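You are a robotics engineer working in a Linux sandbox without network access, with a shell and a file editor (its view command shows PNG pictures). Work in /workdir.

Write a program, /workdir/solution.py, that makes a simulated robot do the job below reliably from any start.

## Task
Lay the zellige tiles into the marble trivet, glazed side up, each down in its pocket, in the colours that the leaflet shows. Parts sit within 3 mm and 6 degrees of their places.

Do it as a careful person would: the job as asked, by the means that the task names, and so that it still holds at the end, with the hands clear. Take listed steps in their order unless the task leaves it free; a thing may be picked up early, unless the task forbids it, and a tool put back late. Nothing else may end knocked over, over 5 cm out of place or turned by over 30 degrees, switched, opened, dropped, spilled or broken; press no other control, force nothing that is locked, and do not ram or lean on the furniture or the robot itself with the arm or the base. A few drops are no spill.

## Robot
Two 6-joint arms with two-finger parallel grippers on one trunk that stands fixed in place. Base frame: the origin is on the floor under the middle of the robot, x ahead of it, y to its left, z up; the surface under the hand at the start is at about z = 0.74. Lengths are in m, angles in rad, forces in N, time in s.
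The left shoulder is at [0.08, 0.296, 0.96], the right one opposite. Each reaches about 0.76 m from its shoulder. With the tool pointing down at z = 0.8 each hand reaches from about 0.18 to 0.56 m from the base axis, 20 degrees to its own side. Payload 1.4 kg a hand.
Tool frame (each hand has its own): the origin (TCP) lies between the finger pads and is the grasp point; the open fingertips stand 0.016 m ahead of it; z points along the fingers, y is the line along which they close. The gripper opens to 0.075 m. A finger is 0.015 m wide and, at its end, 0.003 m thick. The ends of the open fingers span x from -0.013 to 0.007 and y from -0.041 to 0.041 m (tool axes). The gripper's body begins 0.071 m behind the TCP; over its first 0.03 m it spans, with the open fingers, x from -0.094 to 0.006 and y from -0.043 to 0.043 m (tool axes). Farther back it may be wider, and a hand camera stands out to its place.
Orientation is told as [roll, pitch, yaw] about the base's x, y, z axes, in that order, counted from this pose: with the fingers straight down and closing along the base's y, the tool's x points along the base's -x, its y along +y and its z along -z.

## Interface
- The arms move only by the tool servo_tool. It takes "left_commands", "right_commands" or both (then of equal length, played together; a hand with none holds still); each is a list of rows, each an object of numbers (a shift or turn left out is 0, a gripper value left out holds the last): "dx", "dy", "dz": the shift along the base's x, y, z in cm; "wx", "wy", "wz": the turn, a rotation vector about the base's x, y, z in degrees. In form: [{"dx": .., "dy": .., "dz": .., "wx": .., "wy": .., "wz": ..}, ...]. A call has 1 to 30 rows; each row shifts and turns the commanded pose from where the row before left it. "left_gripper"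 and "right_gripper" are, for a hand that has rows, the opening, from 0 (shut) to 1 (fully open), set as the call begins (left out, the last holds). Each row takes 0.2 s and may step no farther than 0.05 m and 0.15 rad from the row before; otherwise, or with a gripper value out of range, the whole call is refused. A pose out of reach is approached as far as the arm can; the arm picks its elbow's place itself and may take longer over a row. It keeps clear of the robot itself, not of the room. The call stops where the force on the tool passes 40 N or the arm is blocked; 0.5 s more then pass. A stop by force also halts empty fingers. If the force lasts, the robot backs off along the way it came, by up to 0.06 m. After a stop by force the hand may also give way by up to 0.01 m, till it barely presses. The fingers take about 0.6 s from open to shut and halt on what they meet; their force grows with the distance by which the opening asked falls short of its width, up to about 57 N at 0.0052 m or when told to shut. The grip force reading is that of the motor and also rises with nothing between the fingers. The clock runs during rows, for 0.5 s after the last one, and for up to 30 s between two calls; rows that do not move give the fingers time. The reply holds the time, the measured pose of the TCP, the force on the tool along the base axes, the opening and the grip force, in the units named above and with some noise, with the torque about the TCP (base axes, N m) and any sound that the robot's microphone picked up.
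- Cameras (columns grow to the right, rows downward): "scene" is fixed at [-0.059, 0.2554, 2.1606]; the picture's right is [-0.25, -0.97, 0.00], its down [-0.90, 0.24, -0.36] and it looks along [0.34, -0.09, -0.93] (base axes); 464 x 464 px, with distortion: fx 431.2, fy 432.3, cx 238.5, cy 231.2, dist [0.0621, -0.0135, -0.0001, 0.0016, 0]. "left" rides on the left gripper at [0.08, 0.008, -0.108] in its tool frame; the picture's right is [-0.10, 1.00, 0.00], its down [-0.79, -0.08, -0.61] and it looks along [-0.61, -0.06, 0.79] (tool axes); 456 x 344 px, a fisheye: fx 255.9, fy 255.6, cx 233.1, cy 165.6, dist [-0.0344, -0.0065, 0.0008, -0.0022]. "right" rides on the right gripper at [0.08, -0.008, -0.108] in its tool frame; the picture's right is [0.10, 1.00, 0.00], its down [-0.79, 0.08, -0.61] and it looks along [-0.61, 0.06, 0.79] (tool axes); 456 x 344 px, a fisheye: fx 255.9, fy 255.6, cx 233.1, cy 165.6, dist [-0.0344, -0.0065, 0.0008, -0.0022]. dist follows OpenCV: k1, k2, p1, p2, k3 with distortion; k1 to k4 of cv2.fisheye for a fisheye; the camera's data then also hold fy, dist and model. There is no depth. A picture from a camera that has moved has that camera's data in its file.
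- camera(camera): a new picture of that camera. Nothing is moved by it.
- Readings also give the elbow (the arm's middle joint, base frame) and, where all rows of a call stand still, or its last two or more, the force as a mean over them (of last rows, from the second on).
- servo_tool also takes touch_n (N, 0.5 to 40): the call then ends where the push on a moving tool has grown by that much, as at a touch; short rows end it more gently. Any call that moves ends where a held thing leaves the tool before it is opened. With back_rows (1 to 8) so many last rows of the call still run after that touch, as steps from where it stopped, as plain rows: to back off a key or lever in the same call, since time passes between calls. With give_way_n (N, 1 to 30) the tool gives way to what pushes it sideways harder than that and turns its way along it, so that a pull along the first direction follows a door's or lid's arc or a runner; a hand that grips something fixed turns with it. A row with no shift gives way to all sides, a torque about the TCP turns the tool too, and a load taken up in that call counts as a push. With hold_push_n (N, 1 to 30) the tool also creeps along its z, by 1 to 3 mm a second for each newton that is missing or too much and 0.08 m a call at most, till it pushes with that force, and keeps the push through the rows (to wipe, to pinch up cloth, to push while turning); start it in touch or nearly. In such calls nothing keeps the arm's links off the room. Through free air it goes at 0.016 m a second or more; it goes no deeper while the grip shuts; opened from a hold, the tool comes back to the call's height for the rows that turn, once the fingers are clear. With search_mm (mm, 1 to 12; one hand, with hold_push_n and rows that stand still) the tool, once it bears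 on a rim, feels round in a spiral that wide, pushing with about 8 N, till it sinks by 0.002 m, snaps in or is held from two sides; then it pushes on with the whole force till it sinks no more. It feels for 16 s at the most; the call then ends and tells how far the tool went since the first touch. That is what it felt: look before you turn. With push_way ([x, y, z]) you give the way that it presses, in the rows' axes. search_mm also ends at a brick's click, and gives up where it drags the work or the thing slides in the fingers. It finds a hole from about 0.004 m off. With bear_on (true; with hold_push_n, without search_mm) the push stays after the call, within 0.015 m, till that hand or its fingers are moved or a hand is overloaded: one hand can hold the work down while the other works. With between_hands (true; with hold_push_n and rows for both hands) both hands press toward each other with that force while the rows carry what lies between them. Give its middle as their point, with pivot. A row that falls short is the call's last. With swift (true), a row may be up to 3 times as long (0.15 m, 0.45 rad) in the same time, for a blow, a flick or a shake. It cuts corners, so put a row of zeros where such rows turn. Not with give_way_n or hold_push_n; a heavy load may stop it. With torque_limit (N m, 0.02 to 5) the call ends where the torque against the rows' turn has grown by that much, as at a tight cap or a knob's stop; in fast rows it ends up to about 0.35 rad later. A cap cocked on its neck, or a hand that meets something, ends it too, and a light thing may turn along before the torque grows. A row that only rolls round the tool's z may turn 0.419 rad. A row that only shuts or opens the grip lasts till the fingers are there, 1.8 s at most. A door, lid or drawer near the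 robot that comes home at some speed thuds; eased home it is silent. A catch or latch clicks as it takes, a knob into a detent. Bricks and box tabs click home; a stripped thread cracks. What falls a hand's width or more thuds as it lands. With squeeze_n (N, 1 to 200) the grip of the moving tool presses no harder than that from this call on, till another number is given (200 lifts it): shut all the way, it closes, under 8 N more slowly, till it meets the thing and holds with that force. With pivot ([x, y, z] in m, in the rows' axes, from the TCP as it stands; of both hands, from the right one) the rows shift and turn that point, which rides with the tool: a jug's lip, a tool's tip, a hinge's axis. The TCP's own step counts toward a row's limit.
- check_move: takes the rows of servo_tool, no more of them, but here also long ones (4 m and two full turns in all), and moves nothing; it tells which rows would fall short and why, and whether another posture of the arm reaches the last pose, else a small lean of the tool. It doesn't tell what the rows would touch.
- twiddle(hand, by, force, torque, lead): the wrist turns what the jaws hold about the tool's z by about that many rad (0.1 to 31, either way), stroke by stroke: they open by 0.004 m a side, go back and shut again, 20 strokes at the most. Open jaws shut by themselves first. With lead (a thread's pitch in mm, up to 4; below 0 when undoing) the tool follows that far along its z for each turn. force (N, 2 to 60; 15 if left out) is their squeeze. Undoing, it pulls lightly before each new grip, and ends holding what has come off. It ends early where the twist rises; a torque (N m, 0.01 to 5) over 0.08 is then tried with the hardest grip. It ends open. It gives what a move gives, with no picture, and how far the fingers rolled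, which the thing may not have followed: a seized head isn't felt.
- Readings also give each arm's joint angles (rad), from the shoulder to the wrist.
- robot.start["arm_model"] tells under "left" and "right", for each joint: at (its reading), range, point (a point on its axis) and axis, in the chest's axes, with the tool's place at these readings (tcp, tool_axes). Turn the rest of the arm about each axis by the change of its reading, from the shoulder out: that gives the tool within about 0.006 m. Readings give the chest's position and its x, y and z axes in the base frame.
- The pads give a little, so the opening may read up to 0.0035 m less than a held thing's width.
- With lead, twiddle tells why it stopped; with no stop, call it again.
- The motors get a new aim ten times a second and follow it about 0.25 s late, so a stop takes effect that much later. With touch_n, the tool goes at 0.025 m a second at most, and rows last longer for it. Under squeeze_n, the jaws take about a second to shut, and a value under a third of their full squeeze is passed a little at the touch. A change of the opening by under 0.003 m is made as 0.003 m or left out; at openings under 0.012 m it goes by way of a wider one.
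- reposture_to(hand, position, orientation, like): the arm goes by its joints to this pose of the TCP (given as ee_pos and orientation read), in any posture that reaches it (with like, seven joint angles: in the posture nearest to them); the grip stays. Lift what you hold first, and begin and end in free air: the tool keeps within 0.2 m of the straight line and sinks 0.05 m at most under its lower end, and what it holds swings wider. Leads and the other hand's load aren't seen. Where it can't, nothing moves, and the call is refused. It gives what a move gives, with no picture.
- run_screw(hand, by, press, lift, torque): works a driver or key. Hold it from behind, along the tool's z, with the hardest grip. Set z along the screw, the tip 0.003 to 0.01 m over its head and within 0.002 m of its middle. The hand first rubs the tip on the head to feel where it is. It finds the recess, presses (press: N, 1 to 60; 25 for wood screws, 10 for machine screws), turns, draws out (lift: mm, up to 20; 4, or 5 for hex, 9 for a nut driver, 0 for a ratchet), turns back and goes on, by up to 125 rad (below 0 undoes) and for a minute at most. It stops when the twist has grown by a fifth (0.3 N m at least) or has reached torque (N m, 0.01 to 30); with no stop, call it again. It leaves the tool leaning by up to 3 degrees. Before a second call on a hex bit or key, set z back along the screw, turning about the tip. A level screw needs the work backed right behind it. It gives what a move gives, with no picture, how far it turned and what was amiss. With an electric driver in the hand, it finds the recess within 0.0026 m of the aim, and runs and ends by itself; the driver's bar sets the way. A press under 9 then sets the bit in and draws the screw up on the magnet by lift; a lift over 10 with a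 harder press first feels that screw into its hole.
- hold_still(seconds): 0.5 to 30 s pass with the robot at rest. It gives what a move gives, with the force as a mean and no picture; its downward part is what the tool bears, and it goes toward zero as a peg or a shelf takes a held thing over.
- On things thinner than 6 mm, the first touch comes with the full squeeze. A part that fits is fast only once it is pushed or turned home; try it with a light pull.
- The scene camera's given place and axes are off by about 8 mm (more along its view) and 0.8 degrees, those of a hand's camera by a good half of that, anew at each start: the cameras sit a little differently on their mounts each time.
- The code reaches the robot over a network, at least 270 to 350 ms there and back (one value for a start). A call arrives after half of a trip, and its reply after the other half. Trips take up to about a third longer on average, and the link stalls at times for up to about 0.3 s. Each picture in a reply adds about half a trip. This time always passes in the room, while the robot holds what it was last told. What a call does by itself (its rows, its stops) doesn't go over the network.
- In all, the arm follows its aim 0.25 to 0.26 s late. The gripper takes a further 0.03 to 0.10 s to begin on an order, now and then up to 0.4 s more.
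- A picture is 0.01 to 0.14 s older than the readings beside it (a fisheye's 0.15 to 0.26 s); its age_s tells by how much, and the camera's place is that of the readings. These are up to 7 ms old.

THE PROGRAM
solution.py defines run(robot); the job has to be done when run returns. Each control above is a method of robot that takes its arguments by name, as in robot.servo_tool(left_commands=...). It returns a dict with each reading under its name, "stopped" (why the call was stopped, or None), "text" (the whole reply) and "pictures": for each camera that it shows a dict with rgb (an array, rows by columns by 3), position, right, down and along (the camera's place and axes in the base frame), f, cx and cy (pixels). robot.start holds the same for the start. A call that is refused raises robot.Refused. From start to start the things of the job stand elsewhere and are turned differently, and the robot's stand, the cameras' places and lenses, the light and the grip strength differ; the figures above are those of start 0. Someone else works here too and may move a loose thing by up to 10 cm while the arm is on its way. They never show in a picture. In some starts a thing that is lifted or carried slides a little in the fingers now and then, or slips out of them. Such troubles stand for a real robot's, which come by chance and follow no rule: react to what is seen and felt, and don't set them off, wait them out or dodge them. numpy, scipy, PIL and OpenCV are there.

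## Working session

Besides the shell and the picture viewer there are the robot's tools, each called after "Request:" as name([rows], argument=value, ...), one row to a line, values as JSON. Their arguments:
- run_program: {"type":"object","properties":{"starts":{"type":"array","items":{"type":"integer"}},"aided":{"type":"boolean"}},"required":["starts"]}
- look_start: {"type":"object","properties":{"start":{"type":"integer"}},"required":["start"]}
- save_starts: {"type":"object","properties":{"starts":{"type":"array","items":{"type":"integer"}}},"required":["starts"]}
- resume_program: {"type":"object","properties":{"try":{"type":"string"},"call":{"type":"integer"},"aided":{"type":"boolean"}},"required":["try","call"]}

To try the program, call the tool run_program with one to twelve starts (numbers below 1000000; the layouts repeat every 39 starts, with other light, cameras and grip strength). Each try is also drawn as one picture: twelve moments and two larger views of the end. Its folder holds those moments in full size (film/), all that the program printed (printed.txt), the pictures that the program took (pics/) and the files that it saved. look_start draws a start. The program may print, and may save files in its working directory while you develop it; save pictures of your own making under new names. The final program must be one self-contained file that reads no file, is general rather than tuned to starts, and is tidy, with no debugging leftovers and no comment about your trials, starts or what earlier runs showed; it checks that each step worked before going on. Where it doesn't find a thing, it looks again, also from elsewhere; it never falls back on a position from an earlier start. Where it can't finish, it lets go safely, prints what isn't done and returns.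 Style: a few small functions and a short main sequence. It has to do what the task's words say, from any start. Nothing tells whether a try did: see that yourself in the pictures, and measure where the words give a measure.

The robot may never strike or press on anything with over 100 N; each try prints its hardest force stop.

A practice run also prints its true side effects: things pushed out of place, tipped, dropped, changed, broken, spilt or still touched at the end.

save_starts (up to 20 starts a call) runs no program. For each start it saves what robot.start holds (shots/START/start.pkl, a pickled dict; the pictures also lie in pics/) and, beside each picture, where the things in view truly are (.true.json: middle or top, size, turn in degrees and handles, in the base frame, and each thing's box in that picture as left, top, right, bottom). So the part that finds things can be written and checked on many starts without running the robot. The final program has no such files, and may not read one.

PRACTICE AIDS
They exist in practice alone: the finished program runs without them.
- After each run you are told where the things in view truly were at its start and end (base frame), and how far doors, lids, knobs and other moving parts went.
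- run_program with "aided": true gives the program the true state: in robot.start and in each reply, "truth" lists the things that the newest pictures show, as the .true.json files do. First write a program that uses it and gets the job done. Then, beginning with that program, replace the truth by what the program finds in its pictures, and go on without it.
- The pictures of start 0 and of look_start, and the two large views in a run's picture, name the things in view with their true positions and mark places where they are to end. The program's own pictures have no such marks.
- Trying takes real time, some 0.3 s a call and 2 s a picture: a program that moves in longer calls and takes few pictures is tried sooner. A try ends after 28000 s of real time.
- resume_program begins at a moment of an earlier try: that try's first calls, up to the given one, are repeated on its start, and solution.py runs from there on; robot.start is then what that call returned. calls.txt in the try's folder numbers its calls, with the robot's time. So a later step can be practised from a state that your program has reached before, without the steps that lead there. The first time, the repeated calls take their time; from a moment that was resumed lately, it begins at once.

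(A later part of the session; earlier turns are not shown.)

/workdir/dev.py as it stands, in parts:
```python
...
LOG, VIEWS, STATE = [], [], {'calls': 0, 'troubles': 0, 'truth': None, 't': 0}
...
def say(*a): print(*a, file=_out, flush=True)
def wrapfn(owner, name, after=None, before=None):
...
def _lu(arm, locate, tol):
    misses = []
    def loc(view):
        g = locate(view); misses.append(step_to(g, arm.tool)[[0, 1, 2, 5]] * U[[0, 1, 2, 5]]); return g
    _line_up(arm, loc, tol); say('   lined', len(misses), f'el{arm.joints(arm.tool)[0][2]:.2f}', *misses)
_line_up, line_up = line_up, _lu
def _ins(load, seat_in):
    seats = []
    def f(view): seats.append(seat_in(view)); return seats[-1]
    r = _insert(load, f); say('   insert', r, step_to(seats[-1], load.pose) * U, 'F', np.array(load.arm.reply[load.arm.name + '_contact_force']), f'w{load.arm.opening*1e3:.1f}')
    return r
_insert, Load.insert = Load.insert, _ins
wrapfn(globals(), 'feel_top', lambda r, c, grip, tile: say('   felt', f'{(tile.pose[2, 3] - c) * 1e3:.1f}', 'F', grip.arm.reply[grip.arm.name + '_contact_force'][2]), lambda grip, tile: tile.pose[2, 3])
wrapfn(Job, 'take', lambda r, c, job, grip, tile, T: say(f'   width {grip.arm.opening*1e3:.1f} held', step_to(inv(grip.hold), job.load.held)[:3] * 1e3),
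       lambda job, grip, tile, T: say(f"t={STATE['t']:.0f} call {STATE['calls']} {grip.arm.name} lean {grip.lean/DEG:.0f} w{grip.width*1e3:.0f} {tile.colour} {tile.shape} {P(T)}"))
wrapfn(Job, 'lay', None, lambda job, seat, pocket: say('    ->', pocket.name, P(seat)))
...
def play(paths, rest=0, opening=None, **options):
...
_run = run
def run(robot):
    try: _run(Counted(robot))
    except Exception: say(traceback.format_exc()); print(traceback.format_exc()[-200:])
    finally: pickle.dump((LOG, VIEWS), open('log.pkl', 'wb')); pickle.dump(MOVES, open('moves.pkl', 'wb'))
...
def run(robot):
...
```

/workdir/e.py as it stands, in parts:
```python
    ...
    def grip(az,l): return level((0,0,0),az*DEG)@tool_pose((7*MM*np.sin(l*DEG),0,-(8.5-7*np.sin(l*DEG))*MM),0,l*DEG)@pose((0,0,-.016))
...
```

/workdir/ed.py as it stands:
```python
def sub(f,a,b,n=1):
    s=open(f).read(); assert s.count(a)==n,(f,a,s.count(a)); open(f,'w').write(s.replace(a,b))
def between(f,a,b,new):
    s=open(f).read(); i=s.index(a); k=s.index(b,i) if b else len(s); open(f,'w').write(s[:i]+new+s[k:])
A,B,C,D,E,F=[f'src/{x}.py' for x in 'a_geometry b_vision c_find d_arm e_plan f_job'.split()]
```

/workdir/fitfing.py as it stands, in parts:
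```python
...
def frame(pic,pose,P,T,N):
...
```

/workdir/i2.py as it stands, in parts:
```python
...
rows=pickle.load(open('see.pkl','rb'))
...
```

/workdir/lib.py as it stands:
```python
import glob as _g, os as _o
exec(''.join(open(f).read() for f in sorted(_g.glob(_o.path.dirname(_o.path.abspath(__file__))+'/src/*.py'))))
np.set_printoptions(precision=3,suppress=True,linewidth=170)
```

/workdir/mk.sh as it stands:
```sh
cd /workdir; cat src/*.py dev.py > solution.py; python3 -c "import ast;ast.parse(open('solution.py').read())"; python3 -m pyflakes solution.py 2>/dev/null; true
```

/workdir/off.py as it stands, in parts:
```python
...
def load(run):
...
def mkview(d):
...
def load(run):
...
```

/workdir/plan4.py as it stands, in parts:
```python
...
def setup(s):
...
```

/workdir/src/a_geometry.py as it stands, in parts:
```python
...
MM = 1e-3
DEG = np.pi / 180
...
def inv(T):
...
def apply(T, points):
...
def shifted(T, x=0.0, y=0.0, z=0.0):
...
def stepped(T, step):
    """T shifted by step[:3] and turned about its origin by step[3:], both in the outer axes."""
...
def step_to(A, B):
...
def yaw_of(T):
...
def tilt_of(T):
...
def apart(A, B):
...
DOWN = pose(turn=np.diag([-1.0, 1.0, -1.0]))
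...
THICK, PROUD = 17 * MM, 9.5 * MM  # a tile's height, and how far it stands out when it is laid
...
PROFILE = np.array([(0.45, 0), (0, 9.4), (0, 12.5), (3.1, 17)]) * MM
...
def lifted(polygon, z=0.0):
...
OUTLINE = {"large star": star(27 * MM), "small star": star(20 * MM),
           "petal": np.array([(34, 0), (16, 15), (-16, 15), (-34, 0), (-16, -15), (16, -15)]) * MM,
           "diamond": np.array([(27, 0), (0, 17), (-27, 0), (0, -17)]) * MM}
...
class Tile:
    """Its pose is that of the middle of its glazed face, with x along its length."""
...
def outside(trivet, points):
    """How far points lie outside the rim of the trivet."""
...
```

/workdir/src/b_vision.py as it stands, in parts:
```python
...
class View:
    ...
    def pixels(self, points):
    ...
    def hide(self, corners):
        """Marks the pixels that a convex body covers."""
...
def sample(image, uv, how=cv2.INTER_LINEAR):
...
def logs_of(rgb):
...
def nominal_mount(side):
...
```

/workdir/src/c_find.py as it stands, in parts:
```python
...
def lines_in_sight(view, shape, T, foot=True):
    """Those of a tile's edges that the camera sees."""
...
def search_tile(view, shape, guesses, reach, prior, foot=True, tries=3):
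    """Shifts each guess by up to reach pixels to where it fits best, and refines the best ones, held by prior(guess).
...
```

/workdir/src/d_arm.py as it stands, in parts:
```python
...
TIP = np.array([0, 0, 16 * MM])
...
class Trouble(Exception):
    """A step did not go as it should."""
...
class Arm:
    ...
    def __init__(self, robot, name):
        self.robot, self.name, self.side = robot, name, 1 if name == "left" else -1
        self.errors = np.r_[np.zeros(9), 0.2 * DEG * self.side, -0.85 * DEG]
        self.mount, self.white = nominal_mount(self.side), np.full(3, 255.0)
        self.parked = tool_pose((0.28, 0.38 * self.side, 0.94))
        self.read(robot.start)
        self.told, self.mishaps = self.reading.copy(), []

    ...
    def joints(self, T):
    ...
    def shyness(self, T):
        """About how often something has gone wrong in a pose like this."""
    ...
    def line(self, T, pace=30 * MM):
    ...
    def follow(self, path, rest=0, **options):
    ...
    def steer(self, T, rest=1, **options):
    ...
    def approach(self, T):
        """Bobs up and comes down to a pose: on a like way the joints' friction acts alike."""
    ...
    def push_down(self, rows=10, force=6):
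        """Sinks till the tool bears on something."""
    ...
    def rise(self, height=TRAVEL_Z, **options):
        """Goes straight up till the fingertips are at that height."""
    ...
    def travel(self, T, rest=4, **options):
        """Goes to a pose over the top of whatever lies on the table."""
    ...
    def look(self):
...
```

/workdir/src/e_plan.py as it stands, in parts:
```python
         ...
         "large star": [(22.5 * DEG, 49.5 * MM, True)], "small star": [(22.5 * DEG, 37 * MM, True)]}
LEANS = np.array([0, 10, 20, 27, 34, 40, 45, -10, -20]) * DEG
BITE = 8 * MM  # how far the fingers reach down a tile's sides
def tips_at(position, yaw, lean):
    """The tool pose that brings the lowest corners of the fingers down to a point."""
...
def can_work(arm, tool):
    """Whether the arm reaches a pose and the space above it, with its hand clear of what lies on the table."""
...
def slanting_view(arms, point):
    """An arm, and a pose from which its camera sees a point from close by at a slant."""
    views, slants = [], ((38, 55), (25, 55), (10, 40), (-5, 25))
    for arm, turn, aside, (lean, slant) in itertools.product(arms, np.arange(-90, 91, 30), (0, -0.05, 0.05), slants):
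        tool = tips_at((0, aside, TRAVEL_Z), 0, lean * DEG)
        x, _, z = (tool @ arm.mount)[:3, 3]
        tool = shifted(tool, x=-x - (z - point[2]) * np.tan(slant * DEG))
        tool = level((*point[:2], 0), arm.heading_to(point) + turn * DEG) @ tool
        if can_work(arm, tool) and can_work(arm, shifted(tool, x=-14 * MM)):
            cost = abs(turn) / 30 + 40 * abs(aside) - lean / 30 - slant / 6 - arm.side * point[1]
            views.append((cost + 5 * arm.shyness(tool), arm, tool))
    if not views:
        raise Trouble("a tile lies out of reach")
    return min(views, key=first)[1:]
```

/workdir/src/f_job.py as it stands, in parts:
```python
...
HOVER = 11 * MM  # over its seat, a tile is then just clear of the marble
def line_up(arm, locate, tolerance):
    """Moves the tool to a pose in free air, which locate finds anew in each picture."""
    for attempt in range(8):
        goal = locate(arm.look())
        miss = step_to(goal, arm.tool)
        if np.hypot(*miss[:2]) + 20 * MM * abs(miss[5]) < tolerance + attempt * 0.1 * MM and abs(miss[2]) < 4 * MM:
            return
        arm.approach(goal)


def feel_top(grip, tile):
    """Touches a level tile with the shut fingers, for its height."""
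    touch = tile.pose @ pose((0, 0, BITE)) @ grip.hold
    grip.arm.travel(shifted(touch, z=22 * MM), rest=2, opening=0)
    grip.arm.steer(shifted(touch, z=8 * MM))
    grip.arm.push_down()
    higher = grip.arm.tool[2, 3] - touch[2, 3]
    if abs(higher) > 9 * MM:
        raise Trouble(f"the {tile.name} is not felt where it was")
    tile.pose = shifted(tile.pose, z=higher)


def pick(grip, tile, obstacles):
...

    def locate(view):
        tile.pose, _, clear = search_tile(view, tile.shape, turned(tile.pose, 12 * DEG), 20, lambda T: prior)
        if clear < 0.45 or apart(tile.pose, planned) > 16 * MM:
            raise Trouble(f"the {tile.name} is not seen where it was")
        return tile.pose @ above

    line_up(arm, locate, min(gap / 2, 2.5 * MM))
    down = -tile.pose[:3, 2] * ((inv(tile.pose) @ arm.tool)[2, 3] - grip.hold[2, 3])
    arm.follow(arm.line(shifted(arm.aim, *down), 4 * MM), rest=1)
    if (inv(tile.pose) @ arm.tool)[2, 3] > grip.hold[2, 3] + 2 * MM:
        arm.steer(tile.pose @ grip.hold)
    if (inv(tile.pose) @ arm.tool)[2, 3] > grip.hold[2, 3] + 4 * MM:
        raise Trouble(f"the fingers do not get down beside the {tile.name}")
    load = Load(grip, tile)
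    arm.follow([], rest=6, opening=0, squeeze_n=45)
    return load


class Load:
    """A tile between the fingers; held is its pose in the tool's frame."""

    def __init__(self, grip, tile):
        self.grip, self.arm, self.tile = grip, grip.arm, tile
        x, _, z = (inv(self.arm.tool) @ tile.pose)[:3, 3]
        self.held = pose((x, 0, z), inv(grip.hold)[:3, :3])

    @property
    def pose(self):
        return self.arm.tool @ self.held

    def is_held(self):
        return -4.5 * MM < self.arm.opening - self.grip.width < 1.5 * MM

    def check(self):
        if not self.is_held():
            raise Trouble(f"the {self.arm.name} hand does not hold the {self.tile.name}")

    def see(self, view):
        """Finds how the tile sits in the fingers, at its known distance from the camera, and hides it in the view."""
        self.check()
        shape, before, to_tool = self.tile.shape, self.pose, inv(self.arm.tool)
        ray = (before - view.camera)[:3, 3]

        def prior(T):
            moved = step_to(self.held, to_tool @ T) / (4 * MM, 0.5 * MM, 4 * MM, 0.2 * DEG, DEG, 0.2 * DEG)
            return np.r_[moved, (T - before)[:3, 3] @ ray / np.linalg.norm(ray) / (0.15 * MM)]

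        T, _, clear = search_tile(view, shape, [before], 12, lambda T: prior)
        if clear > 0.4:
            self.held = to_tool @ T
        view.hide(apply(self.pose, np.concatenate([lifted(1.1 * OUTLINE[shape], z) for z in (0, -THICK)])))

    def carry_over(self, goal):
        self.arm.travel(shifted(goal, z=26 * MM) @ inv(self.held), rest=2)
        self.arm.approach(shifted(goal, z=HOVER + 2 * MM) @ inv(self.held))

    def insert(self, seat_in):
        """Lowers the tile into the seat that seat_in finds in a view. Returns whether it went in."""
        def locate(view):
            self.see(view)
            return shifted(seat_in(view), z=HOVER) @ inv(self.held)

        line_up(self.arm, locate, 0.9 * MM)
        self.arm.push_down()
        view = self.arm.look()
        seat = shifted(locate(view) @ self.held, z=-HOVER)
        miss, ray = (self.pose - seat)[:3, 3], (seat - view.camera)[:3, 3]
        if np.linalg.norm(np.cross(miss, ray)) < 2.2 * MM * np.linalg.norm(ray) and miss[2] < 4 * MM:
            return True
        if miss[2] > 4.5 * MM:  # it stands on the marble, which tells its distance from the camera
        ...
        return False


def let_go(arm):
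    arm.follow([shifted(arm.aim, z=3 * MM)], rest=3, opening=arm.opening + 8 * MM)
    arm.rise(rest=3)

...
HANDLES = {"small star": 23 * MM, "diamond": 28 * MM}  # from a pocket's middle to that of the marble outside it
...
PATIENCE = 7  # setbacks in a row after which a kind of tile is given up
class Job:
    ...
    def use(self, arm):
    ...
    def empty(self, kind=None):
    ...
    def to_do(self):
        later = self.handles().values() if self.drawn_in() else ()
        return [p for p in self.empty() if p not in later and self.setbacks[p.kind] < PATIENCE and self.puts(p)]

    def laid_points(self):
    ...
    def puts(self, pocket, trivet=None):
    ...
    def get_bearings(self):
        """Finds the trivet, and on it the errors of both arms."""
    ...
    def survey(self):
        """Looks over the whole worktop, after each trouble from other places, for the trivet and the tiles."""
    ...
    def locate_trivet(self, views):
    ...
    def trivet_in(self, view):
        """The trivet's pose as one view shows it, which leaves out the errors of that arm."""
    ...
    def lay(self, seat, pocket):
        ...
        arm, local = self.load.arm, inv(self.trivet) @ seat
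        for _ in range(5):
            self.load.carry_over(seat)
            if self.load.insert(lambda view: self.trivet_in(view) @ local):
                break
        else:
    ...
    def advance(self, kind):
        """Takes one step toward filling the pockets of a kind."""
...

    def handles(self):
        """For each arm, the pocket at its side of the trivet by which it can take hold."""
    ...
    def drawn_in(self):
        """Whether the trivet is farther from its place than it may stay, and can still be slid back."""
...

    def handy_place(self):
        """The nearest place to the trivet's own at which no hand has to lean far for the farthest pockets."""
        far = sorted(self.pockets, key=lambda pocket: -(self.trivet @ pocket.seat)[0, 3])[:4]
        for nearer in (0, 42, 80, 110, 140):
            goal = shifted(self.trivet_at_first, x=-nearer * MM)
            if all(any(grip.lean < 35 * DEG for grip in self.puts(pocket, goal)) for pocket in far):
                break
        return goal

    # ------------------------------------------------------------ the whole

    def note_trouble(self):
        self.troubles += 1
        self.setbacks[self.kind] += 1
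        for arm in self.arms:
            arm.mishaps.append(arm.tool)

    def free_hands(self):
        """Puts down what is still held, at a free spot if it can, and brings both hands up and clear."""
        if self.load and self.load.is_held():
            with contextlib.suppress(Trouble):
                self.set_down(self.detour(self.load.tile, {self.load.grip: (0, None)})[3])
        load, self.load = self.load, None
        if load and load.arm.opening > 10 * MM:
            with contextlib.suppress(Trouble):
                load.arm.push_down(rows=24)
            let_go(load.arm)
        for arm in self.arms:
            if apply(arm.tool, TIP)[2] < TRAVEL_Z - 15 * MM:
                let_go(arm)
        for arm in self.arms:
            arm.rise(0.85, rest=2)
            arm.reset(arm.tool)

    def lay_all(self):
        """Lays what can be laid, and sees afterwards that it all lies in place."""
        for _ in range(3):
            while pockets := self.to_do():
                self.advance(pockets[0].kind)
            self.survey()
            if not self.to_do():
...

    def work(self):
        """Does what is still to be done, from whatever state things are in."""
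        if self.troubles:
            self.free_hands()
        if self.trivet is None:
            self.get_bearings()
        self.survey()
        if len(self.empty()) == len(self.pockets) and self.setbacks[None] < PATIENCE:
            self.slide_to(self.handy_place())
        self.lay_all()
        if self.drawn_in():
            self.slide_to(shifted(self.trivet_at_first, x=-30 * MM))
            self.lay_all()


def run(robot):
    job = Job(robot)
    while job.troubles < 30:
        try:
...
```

```bash
cd /workdir && cp -r src old/src_v5 && cat > e13.py <<'E'
from ed import *
sub(F,'''    """Moves the tool to a pose in free air, which locate finds anew in each picture."""
    for attempt in range(8):
        goal = locate(arm.look())
        miss = step_to(goal, arm.tool)
        if np.hypot(*miss[:2]) + 20 * MM * abs(miss[5]) < tolerance + attempt * 0.1 * MM and abs(miss[2]) < 4 * MM:
            return
        arm.approach(goal)
''','''    """Moves the tool to a pose in free air, which locate finds anew in each view. Returns the last view and pose."""
    for attempt in range(10):
        view = arm.look()
        goal = locate(view)
        miss = step_to(goal, arm.tool)
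        if np.hypot(*miss[:2]) + 20 * MM * abs(miss[5]) < tolerance + (0.18 * attempt) ** 2 * MM and abs(miss[2]) < 4 * MM:
            return view, goal
        arm.approach(goal)
    raise Trouble(f"the {arm.name} hand does not come to rest where it should")


def sink(arm, goal):
    """Brings the tool down along the goal's own way up, as far as it stands over the goal."""
''')
sub(F,'''

def sink(arm, goal):
    """Brings the tool down along the goal's own way up, as far as it stands over the goal."""
''','''

def sink(arm, goal, up):
    """Lowers the tool, which is lined up over a goal, to the goal's height."""
    def over():
        return (arm.tool - goal)[:3, 3] @ up

    arm.follow(arm.line(shifted(arm.aim, *(-over() * up)), 4 * MM), rest=1)
    if abs(over()) > 2 * MM:
        arm.steer(goal)
    if over() > 4 * MM:
        raise Trouble(f"the {arm.name} hand's fingers do not get down")
''')
sub(F,'''    tile.pose = shifted(tile.pose, z=higher)
''','''    tile.pose = shifted(tile.pose, z=higher + grip.arm.give)
''')
between(F,'''    down = -tile.pose[:3, 2] *''','''    load = Load(grip, tile)''','''    sink(arm, tile.pose @ grip.hold, tile.pose[:3, 2])
''')
between(F,'''class Load:''','''def let_go(arm):''','''class Load:
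    """A tile between the fingers; held is its pose in the tool's frame."""

    def __init__(self, grip, tile):
        self.grip, self.arm, self.tile, self.raised = grip, grip.arm, tile, 0.0
        x, _, z = (inv(self.arm.tool) @ tile.pose)[:3, 3]
        self.held = pose((x, 0, z), inv(grip.hold)[:3, :3])

    @property
    def pose(self):
        return self.arm.tool @ self.held

    def ray(self):
        """The way from the camera to the tile, along which a picture tells little about its place."""
        way = (self.pose - self.arm.tool @ self.arm.mount)[:3, 3]
        return way / np.linalg.norm(way)

    def is_held(self):
        return -4.5 * MM < self.arm.opening - self.grip.width < 1.5 * MM

    def check(self):
        if not self.is_held():
            raise Trouble(f"the {self.arm.name} hand does not hold the {self.tile.name}")

    def see(self, view, in_air=True):
        """Finds how the tile sits in the fingers, at its known distance from the camera, and hides it in the view."""
        self.check()
        shape, before, ray, to_tool = self.tile.shape, self.pose, self.ray(), inv(self.arm.tool)

        def fit(pivots):
            def prior(guess):
                scale = (4 * MM, 0.5 * MM, 4 * MM, 0.2 * DEG, DEG, 0.2 * DEG)
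                return lambda T: np.r_[step_to(to_tool @ guess, to_tool @ T) / scale, (T - before)[:3, 3] @ ray / (0.15 * MM)]

            guesses = [self.arm.tool @ stepped(self.held, np.array([0, 0, 0, 0, pivot * DEG, 0])) for pivot in pivots]
            return search_tile(view, shape, guesses, 12 if in_air else 2, lambda _: prior(guesses[len(guesses) // 2]), in_air)

        T, _, clear = fit([0])
        if clear > 0.4:
            self.held = to_tool @ T
        view.hide(apply(self.pose, np.concatenate([lifted(1.1 * OUTLINE[shape], z) for z in (0, -THICK)])))

    def foot_is_hidden(self, above, below):
        """Whether marble shows, in the second view, where the first one shows the tile's bare foot."""
        T = above.camera @ inv(self.arm.mount) @ self.held
        points = lines_in_sight(above, self.tile.shape, T)[:, 0]
        uv = above.pixels(apply(T, points[np.isclose(points[:, 2], -PROFILE[1, 1])] - (0, 0, 2.6 * MM)))
        return len(uv) > 3 and np.median((logs_of(sample(below.rgb, uv)) - logs_of(sample(above.rgb, uv)))[:, 2]) > 0.15

    def carry_over(self, goal):
        self.arm.travel(shifted(goal, z=26 * MM) @ inv(self.held), rest=2)
        self.arm.approach(shifted(goal, z=HOVER + 2 * MM) @ inv(self.held))

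    def insert(self, seat_in, attempt):
        """Lowers the tile into the seat that seat_in finds in a view. Returns whether it went in."""
        def locate(view):
            self.see(view)
            return shifted(seat_in(view), z=HOVER) @ inv(self.held)

        above, _ = line_up(self.arm, locate, 0.9 * MM)
        self.arm.push_down(force=6 + attempt)
        below = self.arm.look()
        sunk = self.foot_is_hidden(above, below)
        self.see(below, in_air=False)
        miss, ray = (self.pose - seat_in(below))[:3, 3], self.ray()
        aside, high = (3 * MM, 4.5 * MM) if sunk else (1.6 * MM, (0.8 + 0.4 * attempt) * MM)
        if np.linalg.norm(np.cross(miss, ray)) < aside and miss[2] < high:
            self.arm.give += 0.3 * np.clip(self.raised - miss @ ray * ray[2], -4 * MM, 4 * MM)
            return True
        if not sunk and miss[2] > 1.5 * MM:  # it stands on the marble, which tells its distance from the camera
            move = ray * np.clip(0.8 * (7 * MM - miss[2]) / ray[2], -4 * MM, 4 * MM)
            self.held, self.raised = inv(self.arm.tool) @ shifted(self.pose, *move), self.raised + move[2]
        return False


''')
between(F,'''
        def fit(pivots):''','''        if clear > 0.4:''','''
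        def prior(T):
            moved = step_to(self.held, to_tool @ T) / (4 * MM, 0.5 * MM, 4 * MM, 0.2 * DEG, DEG, 0.2 * DEG)
            return np.r_[moved, (T - before)[:3, 3] @ ray / (0.15 * MM)]

        T, _, clear = search_tile(view, shape, [before], 12 if in_air else 2, lambda T: prior, foot=in_air)
''')
sub(F,'''        for _ in range(5):
            self.load.carry_over(seat)
            if self.load.insert(lambda view: self.trivet_in(view) @ local):
''','''        for attempt in range(6):
            self.load.carry_over(seat)
            if self.load.insert(lambda view: self.trivet_in(view) @ local, attempt):
''')
sub(F,'''        later = self.handles().values() if self.drawn_in() else ()
        return [p for p in self.empty() if p not in later and self.setbacks[p.kind] < PATIENCE and self.puts(p)]
''','''        return [pocket for pocket in self.empty() if self.setbacks[pocket.kind] < PATIENCE and self.puts(pocket)]
''')
between(F,'''    def handles(self):''','''    # ------------------------------------------------------------ the whole''','''    def handy_place(self):
        """A place, hardly off the trivet's own, at which no hand has to lean far for the farthest pockets."""
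        def lean_needed(T):
            far = sorted(self.pockets, key=lambda pocket: -(T @ pocket.seat)[0, 3])[:3]
            return max(min((grip.lean for grip in self.puts(pocket, T)), default=np.pi) for pocket in far)

        if lean_needed(self.trivet_at_first) < 35 * DEG:
            return self.trivet
        goals = [(lean_needed(goal) + 0.12 * abs(turn), goal) for turn in np.array([0, 12, -12, 23, -23]) * DEG
                 for goal in [stepped(self.trivet_at_first, np.array([-43 * MM, 0, 0, 0, 0, turn]))]
                 if not turn or all(outside(goal, tile.pose[:3, 3]) > 60 * MM for tile in self.tiles)]
        return min(goals, key=first)[1]

    def pinch(self, arm, goal):
        """Takes hold of the marble between the rim and an empty pocket at the arm's side. Returns the hold."""
        pockets = [p for p in self.pockets if p.shape == "small star" or p.colour == "yellow" and abs(p.seat[0, 3]) < MM]
        pocket = max(pockets, key=lambda p: arm.side * np.sin(yaw_of(self.trivet @ p.seat)))
        spot = pocket.seat @ pose((HANDLES[pocket.shape], 0, -PROUD - 6 * MM))
        holds = [tips_at(spot[:3, 3], yaw_of(spot) - arm.side * np.pi / 2, lean) for lean in LEANS]
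        holds = [hold for hold in holds if can_work(arm, self.trivet @ hold) and can_work(arm, goal @ hold)]
        if not holds:
            raise Trouble("the trivet cannot be taken hold of")
        hold = min(holds, key=lambda hold: round(arm.shyness(self.trivet @ hold)))
        arm.travel(shifted(self.trivet @ hold, z=24 * MM), opening=2 * HANDLES[pocket.shape])
        arm.approach(shifted(self.trivet @ hold, z=12 * MM))
        _, over = line_up(arm, lambda view: shifted(self.trivet_in(view) @ hold, z=12 * MM), 1.5 * MM)
        sink(arm, shifted(over, z=-12 * MM), np.array([0, 0, 1]))
        arm.follow([], rest=6, opening=0, squeeze_n=200)
        if not 12 * MM < arm.opening < 28 * MM:
            raise Trouble(f"the {arm.name} hand does not hold the trivet")
        return inv(self.trivet) @ arm.tool

    def slide_trivet(self, goal):
        """Both hands take some of the trivet's weight and slide it."""
        start, step = self.trivet, step_to(self.trivet, goal)
        self.use(None)
        holds = {arm: self.pinch(arm, goal) for arm in self.arms}
        way = [pose((0, 0, 7 * MM))] + [shifted(stepped(start, s * step), z=14 * MM) @ inv(start) for s in np.linspace(0, 1, 14)]
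        play({arm: [motion @ arm.aim for motion in way] for arm in self.arms}, rest=3)
        play({arm: arm.line(arm.tool, 1)[-1:] for arm in self.arms}, rest=2)
        play({arm: [] for arm in self.arms}, rest=3, opening=max(arm.opening for arm in self.arms) + 16 * MM)
        left, right = (arm.tool @ inv(holds[arm]) for arm in self.arms)
        self.trivet = stepped(left, step_to(left, right) / 2)
        for arm in self.arms:
            arm.rise(0.85, rest=4)
        self.locate_trivet([arm.look() for arm in self.arms])

    def bring_within_reach(self):
        goal = self.handy_place()
        for _ in range(3):
            if apart(self.trivet, goal) < 7 * MM and abs(step_to(self.trivet, goal)[5]) < 4 * DEG:
                break
            self.slide_trivet(goal)

''')
between(F,'''    def lay_all(self):''','''def run(robot):''','''    def work(self):
        """Does what is still to be done, from whatever state things are in, and sees afterwards that it is done."""
        if self.troubles:
            self.free_hands()
        if self.trivet is None:
            self.get_bearings()
        self.survey()
        if len(self.empty()) == len(self.pockets) and self.setbacks[None] < PATIENCE:
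            self.bring_within_reach()
        for _ in range(3):
            while pockets := self.to_do():
                self.advance(pockets[0].kind)
            self.survey()
            if not self.to_do():
                break


''')
sub(D,'''        self.mount, self.white = nominal_mount(self.side), np.full(3, 255.0)
''','''        self.mount, self.white = nominal_mount(self.side), np.full(3, 255.0)
        self.give = 0.7 * MM  # how much higher than read the fingers are when they bear on something
''')
sub(E,'[0, 10, 20, 27, 34, 40, 45, -10, -20]','[0, 10, 20, 27, 31, 34, 38, 42, 46, -10, -20]')
sub(E,'((38, 55), (25, 55), (10, 40), (-5, 25))','((38, 55), (25, 55), (10, 40), (-5, 25), (42, 68))')
sub(E,'- lean / 30 - slant / 6 -','- lean / 30 + abs(slant - 54) / 6 + 4 * (slant > 60) -')
sub('dev.py','''    _line_up(arm, loc, tol); say('   lined', len(misses), f'el{arm.joints(arm.tool)[0][2]:.2f}', *misses)''','''    try: return _line_up(arm, loc, tol)
    finally: say('   lined', len(misses), f'el{arm.joints(arm.tool)[0][2]:.2f}', *misses)''')
sub('dev.py','def _ins(load, seat_in):','def _ins(load, seat_in, attempt):')
sub('dev.py','''    def f(view): seats.append(seat_in(view)); return seats[-1]
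    r = _insert(load, f); say('   insert', r, step_to(seats[-1], load.pose) * U,''','''    def f(view): seats.append(seat_in(view)); STATE['pose'] = load.pose; return seats[-1]
    r = _insert(load, f, attempt); say('   insert', r, step_to(seats[-1], STATE['pose']) * U, 'sunk', STATE['sunk'], f'give {load.arm.give*1e3:.1f} raised {load.raised*1e3:.1f} bite {-apply(inv(load.held), TIP)[2]*1e3:.1f}',''')
sub('dev.py','''_insert, Load.insert = Load.insert, _ins
''','''_insert, Load.insert = Load.insert, _ins
wrapfn(Load, 'foot_is_hidden', lambda r, c, *a: STATE.__setitem__('sunk', r))
wrapfn(Job, 'pinch', lambda r, c, job, arm, goal: say(f'   pinch {arm.name} w{arm.opening*1e3:.1f} lean {tilt_of(arm.tool @ DOWN)/DEG:.0f}'))
''')
E
python3 e13.py && sh mk.sh && cat > i6.py <<'E'
from i2 import *
class A: pass
out=[]
for a,b in zip(rows,rows[1:]):
    if b['who']!='insert' or a['who']=='insert' or a['view']!=b['view']-1: continue
    va,vb=mkview(a['d']),mkview(b['d']); arm=A(); arm.tool=b['d']['tool']; arm.mount=inv(arm.tool)@vb.camera; arm.opening=30*MM; arm.name='x'
    L=Load.__new__(Load); L.arm=arm; L.tile=Tile(b['shape'],b['colour'],None); L.held=inv(a['d']['tool'])@a['T']; L.check=lambda:None
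    sunk=L.foot_is_hidden(va,vb); L.see(vb,in_air=False); miss=(L.pose-b['seat'])[:3,3]; ray=L.ray()
    aside,high=(3*MM,4.5*MM) if sunk else (1.6*MM,.8*MM); p=np.linalg.norm(np.cross(miss,ray)); ok=p<aside and miss[2]<high
    out.append(p)
    if b['tz']>1.5 or not sunk or not ok: print(f"{b['run']} {b['view']} {b['colour']} {b['shape']} th{b['th']:.0f} true z {b['tz']:.0f} sunk {sunk} ok {ok} perp {p*1e3:.1f} z {miss[2]*1e3:.1f}")
print(len(out))
c=np.array([(r['th'],r['clear']) for r in rows if r['who']!='insert' and np.hypot(*r['err'][1:])<2.5 and r['ttilt']<6]); 
for lo in range(20,80,10): print(lo,np.percentile(c[(c[:,0]>lo)&(c[:,0]<lo+10),1],[0,5,50])*100)
E
python3 i6.py
```

```text
023_start0 30 red large star th46 true z 2 sunk True ok True perp 1.0 z 2.6
023_start10 63 blue petal th67 true z 7 sunk False ok False perp 7.6 z 8.1
023_start10 238 black diamond th42 true z 3 sunk True ok True perp 2.4 z 2.3
023_start10 257 black diamond th67 true z 7 sunk False ok False perp 5.7 z 6.2
023_start10 260 black diamond th69 true z 2 sunk True ok True perp 1.6 z 1.5
023_start28 62 blue petal th72 true z 0 sunk False ok True perp 0.7 z -1.1
023_start28 93 green petal th73 true z 0 sunk False ok True perp 0.8 z -1.3
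023_start28 147 yellow diamond th55 true z 7 sunk False ok False perp 8.0 z 9.1
023_start3 109 yellow diamond th42 true z 11 sunk False ok False perp 2.0 z 4.9
023_start3 112 yellow diamond th39 true z 11 sunk False ok False perp 4.7 z -1.1
023_start3 117 yellow diamond th52 true z 7 sunk False ok False perp 4.8 z 5.5
023_start3 123 yellow diamond th54 true z 1 sunk False ok True perp 0.9 z 0.6
023_start3 155 black diamond th43 true z 1 sunk True ok False perp 6.1 z -8.3
027_start10 91 green petal th23 true z 3 sunk True ok True perp 0.0 z 0.9
027_start21 76 blue petal th73 true z 2 sunk False ok False perp 1.5 z 1.4
027_start21 91 green petal th67 true z 0 sunk False ok False perp 1.8 z -2.6
027_start21 122 yellow diamond th71 true z 4 sunk True ok True perp 3.0 z 2.2
027_start21 127 yellow diamond th71 true z 3 sunk True ok True perp 2.5 z 1.4
027_start21 132 yellow diamond th71 true z 4 sunk True ok True perp 2.9 z 2.1
027_start21 147 yellow diamond th74 true z 7 sunk False ok False perp 8.6 z 8.7
027_start21 150 yellow diamond th78 true z 0 sunk True ok False perp 3.8 z -4.6
027_start21 159 yellow diamond th74 true z 7 sunk False ok False perp 1.6 z 2.4
027_start21 162 yellow diamond th76 true z 7 sunk False ok False perp 9.0 z 7.7
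027_start21 279 black diamond th61 true z 5 sunk False ok False perp 4.8 z 4.6
027_start21 293 black diamond th67 true z 3 sunk True ok True perp 2.3 z 1.9
027_start21 295 black diamond th67 true z 3 sunk True ok True perp 2.2 z 1.8
027_start21 301 black diamond th66 true z 3 sunk True ok True perp 2.2 z 1.8
027_start21 303 black diamond th67 true z 3 sunk True ok True perp 2.4 z 1.9
027_start21 305 black diamond th67 true z 3 sunk True ok True perp 2.3 z 1.9
027_start33 91 green petal th52 true z 7 sunk False ok False perp 2.3 z 2.7
027_start33 96 green petal th53 true z 7 sunk False ok False perp 2.3 z 3.1
027_start33 99 green petal th53 true z 7 sunk False ok False perp 2.3 z 3.1
027_start33 115 yellow diamond th45 true z 8 sunk False ok False perp 3.6 z 5.2
027_start33 121 yellow diamond th45 true z 7 sunk False ok False perp 3.8 z 4.9
027_start33 126 yellow diamond th43 true z 7 sunk False ok False perp 2.5 z 3.9
027_start33 128 yellow diamond th43 true z 7 sunk False ok False perp 2.4 z 3.7
027_start33 159 black diamond th44 true z 7 sunk False ok False perp 2.6 z 3.8
027_start37 101 green petal th67 true z 2 sunk False ok True perp 0.7 z 0.1
136
20 [91.3 91.7 95.4]
30 [57.  62.3 82.9]
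40 [56.3 63.6 83.9]
50 [67.2 72.2 85.9]
60 [60.3 70.6 81. ]
70 [58.  61.1 75.6]
```

```bash
cd /workdir && cat > e14.py <<'E'
from ed import *
sub(F,'''        aside, high = (3 * MM, 4.5 * MM) if sunk else (1.6 * MM, (0.8 + 0.4 * attempt) * MM)
        if np.linalg.norm(np.cross(miss, ray)) < aside and miss[2] < high:
''','''        if np.linalg.norm(np.cross(miss, ray)) < 3 * MM and miss[2] < (4.5 if sunk else 0.8 + 0.4 * attempt) * MM:
''')
E
python3 e14.py && sh mk.sh && cat > plan5.py <<'E'
from plan4 import *
def f(s):
    job=setup(s); g=job.handy_place(); o=f'{s} {apart(g,job.trivet)*1e3:.0f} {step_to(job.trivet,g)[5]/DEG:.0f}'
    o+=' max %d'%max(min((k.lean/DEG for k in job.puts(p,g)),default=180) for p in job.pockets)
    if apart(g,job.trivet):
        for arm in job.arms:
            def stop(T,**k): raise StopIteration(tilt_of(T@DOWN)/DEG)
            arm.travel=stop
            try: job.pinch(arm,g)
            except StopIteration as e: o+=' pinch%.0f'%e.args[0]
            except Trouble: o+=' NOPINCH'
    for p in ((.70,0),(.72,.15),(.68,-.1)):
        try: slanting_view(job.arms,np.r_[p,.77])
        except Trouble: o+=f' noview{p}'
    return o
print(' | '.join(Pool(2).map(f,range(39))))
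E
time python3 plan5.py
```

```text
0 0 0 max 27 noview(0.7, 0) | 1 43 -12 max 31 pinch0 pinch27 noview(0.7, 0) | 2 0 0 max 34 noview(0.7, 0) | 3 0 0 max 34 noview(0.7, 0) | 4 43 0 max 34 pinch0 pinch20 noview(0.7, 0) | 5 0 0 max 34 noview(0.7, 0) | 6 0 0 max 27 noview(0.7, 0) | 7 43 23 max 34 pinch10 pinch27 noview(0.7, 0) | 8 43 0 max 27 pinch0 pinch10 noview(0.7, 0) | 9 43 23 max 27 pinch0 pinch10 noview(0.7, 0) | 10 43 12 max 34 pinch10 pinch20 noview(0.7, 0) | 11 0 0 max 34 noview(0.7, 0) | 12 43 0 max 27 pinch0 pinch31 noview(0.7, 0) | 13 0 0 max 34 noview(0.7, 0) | 14 0 0 max 34 noview(0.7, 0) | 15 43 0 max 27 pinch20 pinch0 noview(0.7, 0) | 16 0 0 max 31 noview(0.7, 0) | 17 0 0 max 34 noview(0.7, 0) | 18 43 12 max 34 pinch10 pinch20 noview(0.7, 0) | 19 43 12 max 34 pinch10 pinch20 noview(0.7, 0) | 20 0 0 max 34 noview(0.7, 0) | 21 43 12 max 180 pinch20 pinch34 noview(0.7, 0) | 22 43 0 max 34 pinch0 pinch20 noview(0.7, 0) | 23 0 0 max 31 noview(0.7, 0) | 24 43 23 max 38 pinch20 pinch20 noview(0.7, 0) | 25 0 0 max 27 noview(0.7, 0) | 26 0 0 max 34 noview(0.7, 0) | 27 43 12 max 34 pinch10 pinch20 noview(0.7, 0) | 28 0 0 max 34 noview(0.7, 0) | 29 0 0 max 31 noview(0.7, 0) | 30 0 0 max 31 noview(0.7, 0) | 31 0 0 max 31 noview(0.7, 0) | 32 43 23 max 31 pinch0 pinch10 noview(0.7, 0) | 33 0 0 max 27 noview(0.7, 0) | 34 0 0 max 34 noview(0.7, 0) | 35 43 0 max 34 pinch0 pinch20 noview(0.7, 0) | 36 0 0 max 31 noview(0.7, 0) | 37 0 0 max 34 noview(0.7, 0) | 38 0 0 max 27 noview(0.7, 0)
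real	0m10.078s
user	0m18.893s
sys	0m0.071s
```

```bash
cd /workdir && cat > plan6.py <<'E'
from plan4 import *
for s in (21,24,7,10):
    job=setup(s)
    for turn in (0,12,23,26):
        g=stepped(job.trivet,np.array([-.043,0,0,0,0,turn*DEG]))
        far=sorted(job.pockets,key=lambda p:-(g@p.seat)[0,3])
        print(s,turn,[(p.name[:9],)+min(((round(k.cost+v[0],1),round(k.lean/DEG)) for k,v in job.puts(p,g).items()),default=(99,)) for p in far[:4]+[q for q in far[4:] if not job.puts(q,g)]])
E
python3 plan6.py | sed 's/np.float64//g'
```

```text
21 0 [('red small', 99), ('yellow di', (3.8), 38), ('black dia', (1.5), 27), ('black dia', (2.8), 34), ('green pet', 99)]
21 12 [('red small', (7.7), 46), ('yellow di', (2.9), 34), ('black dia', (3.7), 38), ('green pet', (1.5), 31), ('green pet', 99)]
21 23 [('red small', (7.0), 46), ('yellow di', (2.3), 34), ('black dia', (5.1), 42), ('green pet', (1.5), 31)]
21 26 [('red small', (5.8), 42), ('yellow di', (2.2), 31), ('black dia', (5.3), 42), ('green pet', (1.5), 31)]
24 0 [('red small', (7.4), 46), ('yellow di', (2.6), 34), ('black dia', (0.9), 27), ('black dia', (2.3), 31)]
24 12 [('red small', (5.6), 42), ('yellow di', (2.0), 31), ('black dia', (2.8), 34), ('green pet', (1.5), 27)]
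24 23 [('red small', (4.3), 38), ('yellow di', (1.5), 31), ('black dia', (3.5), 38), ('green pet', (1.6), 27)]
24 26 [('red small', (4.0), 38), ('black dia', (3.6), 38), ('yellow di', (1.5), 31), ('green pet', (1.6), 27)]
7 0 [('red small', (4.0), 38), ('yellow di', (1.2), 27), ('black dia', (0.2), 20), ('black dia', (1.1), 27)]
7 12 [('red small', (3.4), 38), ('yellow di', (0.9), 27), ('black dia', (1.5), 31), ('green pet', (0.5), 20)]
7 23 [('red small', (2.4), 34), ('yellow di', (0.9), 27), ('black dia', (2.0), 31), ('green pet', (0.5), 20)]
7 26 [('red small', (2.2), 31), ('black dia', (1.9), 31), ('yellow di', (0.9), 27), ('green pet', (0.4), 20)]
10 0 [('yellow di', (3.6), 38), ('black dia', (1.6), 27), ('green pet', (2.0), 31), ('black dia', (1.6), 27)]
10 12 [('black dia', (1.9), 31), ('yellow di', (2.8), 34), ('green pet', (1.8), 31), ('red small', (0.2), 20)]
10 23 [('black dia', (2.4), 34), ('red small', (0.9), 27), ('yellow di', (2.3), 31), ('green pet', (1.7), 31)]
10 26 [('black dia', (2.6), 34), ('red small', (0.9), 27), ('yellow di', (2.2), 31), ('green pet', (1.7), 31)]
```

```bash
cd /workdir && cat > e15.py <<'E'
from ed import *
between(F,'''        def lean_needed(T):''','''                 for goal in [stepped(''','''        def worst_cost(T):
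            return max(min((grip.cost + strain for grip, (strain, _) in self.puts(pocket, T).items()), default=99)
                       for pocket in self.pockets)

        if worst_cost(self.trivet_at_first) < 3 and not self.troubles:
            return self.trivet
        goals = [(worst_cost(goal) + 2 * abs(turn), goal) for turn in np.array([0, 12, -12, 24, -24]) * DEG
''')
sub(F,' and not self.troubles:',':')
E
python3 e15.py && sh mk.sh && sed -i "s/o+=' max %d'%max(min((k.lean\/DEG for k in job.puts(p,g)),default=180) for p in job.pockets)/o+=' max %d'%max(min(((k.cost+v[0],k.lean\/DEG) for k,v in job.puts(p,g).items()),default=(0,180))[1] for p in job.pockets)/; s/((.70,0),/((.68,0),/" plan5.py && python3 plan5.py
```

```text
0 0 0 max 27 | 1 43 -12 max 31 pinch0 pinch27 | 2 0 0 max 34 | 3 0 0 max 34 | 4 43 0 max 34 pinch0 pinch20 | 5 0 0 max 34 | 6 0 0 max 27 | 7 43 24 max 34 pinch10 pinch27 | 8 43 0 max 27 pinch0 pinch10 | 9 43 24 max 27 pinch0 pinch10 | 10 43 12 max 34 pinch10 pinch20 | 11 0 0 max 34 | 12 43 0 max 27 pinch0 pinch31 | 13 0 0 max 34 | 14 0 0 max 34 | 15 43 0 max 31 pinch20 pinch0 | 16 0 0 max 31 | 17 0 0 max 34 | 18 43 12 max 34 pinch10 pinch20 | 19 43 12 max 34 pinch10 pinch20 | 20 0 0 max 34 | 21 43 24 max 46 pinch20 pinch34 | 22 43 0 max 34 pinch0 pinch20 | 23 0 0 max 31 | 24 43 24 max 38 pinch20 pinch20 | 25 0 0 max 27 | 26 0 0 max 34 | 27 43 12 max 34 pinch10 pinch20 | 28 0 0 max 34 | 29 0 0 max 31 | 30 0 0 max 31 | 31 0 0 max 31 | 32 43 24 max 31 pinch0 pinch10 | 33 0 0 max 31 | 34 0 0 max 34 | 35 43 0 max 34 pinch0 pinch20 | 36 0 0 max 31 | 37 0 0 max 34 | 38 0 0 max 27
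```

Request:
run_program(starts=[33,21,10,24], aided=true)

```text
start 33: the program ran to its end; ended at 1532 s after 635 calls; force stops 0; side effects: none; picture: runs/028_start33/film.png
truly, at the start (base frame, m): marble trivet middle [0.43, 0.016, 0.75], turned 3.0 degrees; large star tile middle [0.325, 0.292, 0.748], turned 140.0 degrees; petal tile middle [0.401, 0.209, 0.748], turned -160.0 degrees; diamond tile middle [0.467, 0.413, 0.756], turned 141.0 degrees; petal tile middle [0.533, 0.5, 0.756], turned -90.0 degrees; diamond tile middle [0.533, -0.34, 0.756], turned -87.0 degrees; petal tile middle [0.378, 0.414, 0.756], turned -6.0 degrees; diamond tile middle [0.465, -0.24, 0.756], turned -87.0 degrees; petal tile middle [0.482, 0.216, 0.753], turned 107.0 degrees; diamond tile middle [0.428, 0.488, 0.756], turned 156.0 degrees; petal tile middle [0.465, -0.34, 0.756], turned -93.0 degrees; diamond tile middle [0.465, -0.44, 0.756], turned -90.0 degrees; petal tile middle [0.533, -0.24, 0.756], turned -90.0 degrees; diamond tile middle [0.213, 0.304, 0.748], turned -88.0 degrees; petal tile middle [0.303, -0.32, 0.748], turned -134.0 degrees; diamond tile middle [0.533, 0.4, 0.756], turned -87.0 degrees
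truly, at the end (base frame, m): marble trivet middle [0.43, 0.016, 0.75], turned 3.0 degrees; large star tile middle [0.43, 0.016, 0.761], turned 139.0 degrees; petal tile middle [0.402, 0.074, 0.761], turned 116.0 degrees; diamond tile middle [0.423, 0.115, 0.761], turned 93.0 degrees; petal tile middle [0.49, -0.005, 0.76], turned 161.0 degrees; diamond tile middle [0.503, -0.049, 0.761], turned -42.0 degrees; petal tile middle [0.487, 0.044, 0.761], turned 27.0 degrees; diamond tile middle [0.435, -0.083, 0.761], turned -86.0 degrees; petal tile middle [0.37, 0.037, 0.761], turned 161.0 degrees; diamond tile middle [0.355, 0.082, 0.761], turned 138.0 degrees; petal tile middle [0.372, -0.011, 0.761], turned 26.0 degrees; diamond tile middle [0.33, 0.01, 0.761], turned 3.0 degrees; petal tile middle [0.45, 0.077, 0.761], turned -109.0 degrees; diamond tile middle [0.495, 0.089, 0.761], turned -132.0 degrees; petal tile middle [0.457, -0.041, 0.761], turned -64.0 degrees; diamond tile middle [0.528, 0.021, 0.761], turned -177.0 degrees
Looking again: left hand out of reach, approached as far as the arm can: row 6 (row 6: the arm would meet the robot's body; short by 0.009 m and 0.0 rad)
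Not laid: nothing

start 21: the program ran to its end; ended at 1926 s after 779 calls; force stops 3, the hardest at 53 N; side effects: none; picture: runs/028_start21/film.png
truly, at the start (base frame, m): marble trivet middle [0.601, 0.114, 0.75], turned -5.0 degrees; large star tile middle [0.291, 0.472, 0.748], turned -28.0 degrees; petal tile middle [0.579, 0.489, 0.756], turned -77.0 degrees; diamond tile middle [0.433, 0.503, 0.756], turned -93.0 degrees; petal tile middle [0.438, 0.605, 0.756], turned -33.0 degrees; diamond tile middle [0.577, -0.227, 0.756], turned 43.0 degrees; petal tile middle [0.402, 0.412, 0.754], turned 11.0 degrees; diamond tile middle [0.515, -0.14, 0.756], turned -87.0 degrees; petal tile middle [0.583, 0.4, 0.756], turned -93.0 degrees; diamond tile middle [0.543, 0.576, 0.756], turned -75.0 degrees; petal tile middle [0.515, -0.24, 0.756], turned -93.0 degrees; diamond tile middle [0.515, -0.34, 0.756], turned -90.0 degrees; petal tile middle [0.583, -0.14, 0.756], turned -90.0 degrees; diamond tile middle [0.519, 0.473, 0.756], turned -83.0 degrees; petal tile middle [0.357, -0.144, 0.748], turned -45.0 degrees; diamond tile middle [0.518, 0.338, 0.754], turned 140.0 degrees
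truly, at the end (base frame, m): marble trivet middle [0.601, 0.114, 0.75], turned -5.0 degrees; large star tile middle [0.602, 0.114, 0.761], turned -50.0 degrees; petal tile middle [0.62, 0.052, 0.761], turned 107.0 degrees; diamond tile middle [0.433, 0.503, 0.756], turned -93.0 degrees; petal tile middle [0.545, 0.144, 0.761], turned -28.0 degrees; diamond tile middle [0.577, -0.227, 0.756], turned 43.0 degrees; petal tile middle [0.583, 0.174, 0.761], turned -73.0 degrees; diamond tile middle [0.515, -0.14, 0.756], turned -87.0 degrees; petal tile middle [0.568, 0.378, 0.756], turned -98.0 degrees; diamond tile middle [0.543, 0.576, 0.756], turned -75.0 degrees; petal tile middle [0.541, 0.095, 0.761], turned -163.0 degrees; diamond tile middle [0.515, -0.34, 0.756], turned -90.0 degrees; petal tile middle [0.583, -0.14, 0.756], turned -90.0 degrees; diamond tile middle [0.519, 0.473, 0.756], turned -83.0 degrees; petal tile middle [0.663, 0.133, 0.761], turned 17.0 degrees; diamond tile middle [0.518, 0.338, 0.754], turned 140.0 degrees
Looking again: the right hand does not hold the trivet
Looking again: stopped in row 1 (left hand): the force on the tool passed its limit at 53 N (the readings are from after the stop); the commanded pose is now the measured one
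Looking again: the right hand does not hold the trivet
Looking again: the right hand does not hold the trivet
Looking again: stopped in row 1 (left hand): the force on the tool passed its limit at 48 N (the readings are from after the stop); the commanded pose is now the measured one
Looking again: stopped in row 1 (left hand): the force on the tool passed its limit at 51 N (the readings are from after the stop); the commanded pose is now the measured one
Looking again: the right hand does not hold the trivet
Looking again: the red large star is not felt where it was
Looking again: the left hand does not hold the red large star
n _ti
    if STATE['troubles'] > MAX_TROUBLES: raise RuntimeError('too many troubles')
                                         ^^^^^^^^^^^^^^^^^^^^^^^^^^^^^^^^^^^^^^^
RuntimeError: too many troubles

start 10: the program ran to its end; ended at 1706 s after 746 calls; force stops 0; side effects: none; picture: runs/028_start10/film.png
truly, at the start (base frame, m): marble trivet middle [0.56, -0.02, 0.75], turned -78.0 degrees; large star tile middle [0.515, 0.35, 0.756], turned -93.0 degrees; petal tile middle [0.426, 0.46, 0.756], turned 152.0 degrees; diamond tile middle [0.393, 0.346, 0.753], turned 1.0 degrees; petal tile middle [0.583, 0.45, 0.756], turned -90.0 degrees; diamond tile middle [0.583, -0.39, 0.756], turned -87.0 degrees; petal tile middle [0.385, 0.264, 0.752], turned 178.0 degrees; diamond tile middle [0.515, -0.29, 0.756], turned -87.0 degrees; petal tile middle [0.583, 0.25, 0.756], turned -93.0 degrees; diamond tile middle [0.515, 0.45, 0.756], turned -87.0 degrees; petal tile middle [0.515, -0.39, 0.756], turned -93.0 degrees; diamond tile middle [0.512, -0.47, 0.756], turned 158.0 degrees; petal tile middle [0.583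, -0.29, 0.756], turned -90.0 degrees; diamond tile middle [0.515, 0.25, 0.756], turned -90.0 degrees; petal tile middle [0.343, -0.354, 0.748], turned 15.0 degrees; diamond tile middle [0.583, 0.35, 0.756], turned -87.0 degrees
truly, at the end (base frame, m): marble trivet middle [0.522, -0.02, 0.75], turned -67.0 degrees; large star tile middle [0.522, -0.02, 0.761], turned -157.0 degrees; petal tile middle [0.476, 0.025, 0.761], turned 136.0 degrees; diamond tile middle [0.483, 0.071, 0.76], turned -67.0 degrees; petal tile middle [0.457, -0.021, 0.761], turned -180.0 degrees; diamond tile middle [0.613, -0.056, 0.761], turned -22.0 degrees; petal tile middle [0.568, -0.065, 0.761], turned 136.0 degrees; diamond tile middle [0.43, -0.059, 0.761], turned 24.0 degrees; petal tile middle [0.521, 0.043, 0.761], turned -89.0 degrees; diamond tile middle [0.429, 0.017, 0.761], turned 158.0 degrees; petal tile middle [0.476, -0.066, 0.761], turned 46.0 degrees; diamond tile middle [0.561, -0.111, 0.761], turned 113.0 degrees; petal tile middle [0.586, -0.02, 0.761], turned 0.0 degrees; diamond tile middle [0.558, 0.071, 0.761], turned -111.0 degrees; petal tile middle [0.567, 0.026, 0.761], turned 46.0 degrees; diamond tile middle [0.613, 0.018, 0.761], turned -157.0 degrees
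Not laid: nothing

start 24: the program ran to its end; ended at 2031 s after 840 calls; force stops 0; side effects: none; picture: runs/028_start24/film.png
truly, at the start (base frame, m): marble trivet middle [0.559, 0.035, 0.75], turned 178.0 degrees; large star tile middle [0.265, 0.29, 0.748], turned -42.0 degrees; petal tile middle [0.397, 0.5, 0.756], turned -93.0 degrees; diamond tile middle [0.302, 0.386, 0.748], turned -64.0 degrees; petal tile middle [0.533, 0.5, 0.756], turned -90.0 degrees; diamond tile middle [0.527, -0.268, 0.756], turned -176.0 degrees; petal tile middle [0.415, 0.392, 0.756], turned 89.0 degrees; diamond tile middle [0.465, -0.24, 0.756], turned -87.0 degrees; petal tile middle [0.533, 0.3, 0.756], turned -93.0 degrees; diamond tile middle [0.454, 0.504, 0.756], turned 84.0 degrees; petal tile middle [0.465, -0.34, 0.756], turned -93.0 degrees; diamond tile middle [0.528, -0.332, 0.756], turned 140.0 degrees; petal tile middle [0.397, -0.225, 0.756], turned -28.0 degrees; diamond tile middle [0.43, 0.294, 0.756], turned -165.0 degrees; petal tile middle [0.303, -0.311, 0.748], turned -13.0 degrees; diamond tile middle [0.519, 0.397, 0.756], turned -39.0 degrees
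truly, at the end (base frame, m): marble trivet middle [0.531, 0.036, 0.75], turned 179.0 degrees; large star tile middle [0.531, 0.036, 0.761], turned -136.0 degrees; petal tile middle [0.555, -0.024, 0.761], turned 111.0 degrees; diamond tile middle [0.631, 0.034, 0.76], turned 179.0 degrees; petal tile middle [0.589, 0.01, 0.761], turned 156.0 degrees; diamond tile middle [0.601, -0.036, 0.761], turned 134.0 degrees; petal tile middle [0.508, 0.096, 0.761], turned -68.0 degrees; diamond tile middle [0.529, -0.063, 0.761], turned -91.0 degrees; petal tile middle [0.472, 0.062, 0.761], turned 157.0 degrees; diamond tile middle [0.461, 0.107, 0.761], turned -46.0 degrees; petal tile middle [0.472, 0.012, 0.761], turned 22.0 degrees; diamond tile middle [0.431, 0.037, 0.761], turned 179.0 degrees; petal tile middle [0.557, 0.096, 0.761], turned 67.0 degrees; diamond tile middle [0.603, 0.106, 0.761], turned -136.0 degrees; petal tile middle [0.591, 0.06, 0.761], turned -158.0 degrees; diamond tile middle [0.532, 0.134, 0.761], turned -91.0 degrees
Looking again: stopped in row 4 (left hand): the held thing left the tool; the commanded pose is now the measured one
Not laid: red small star at 180 degrees
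```

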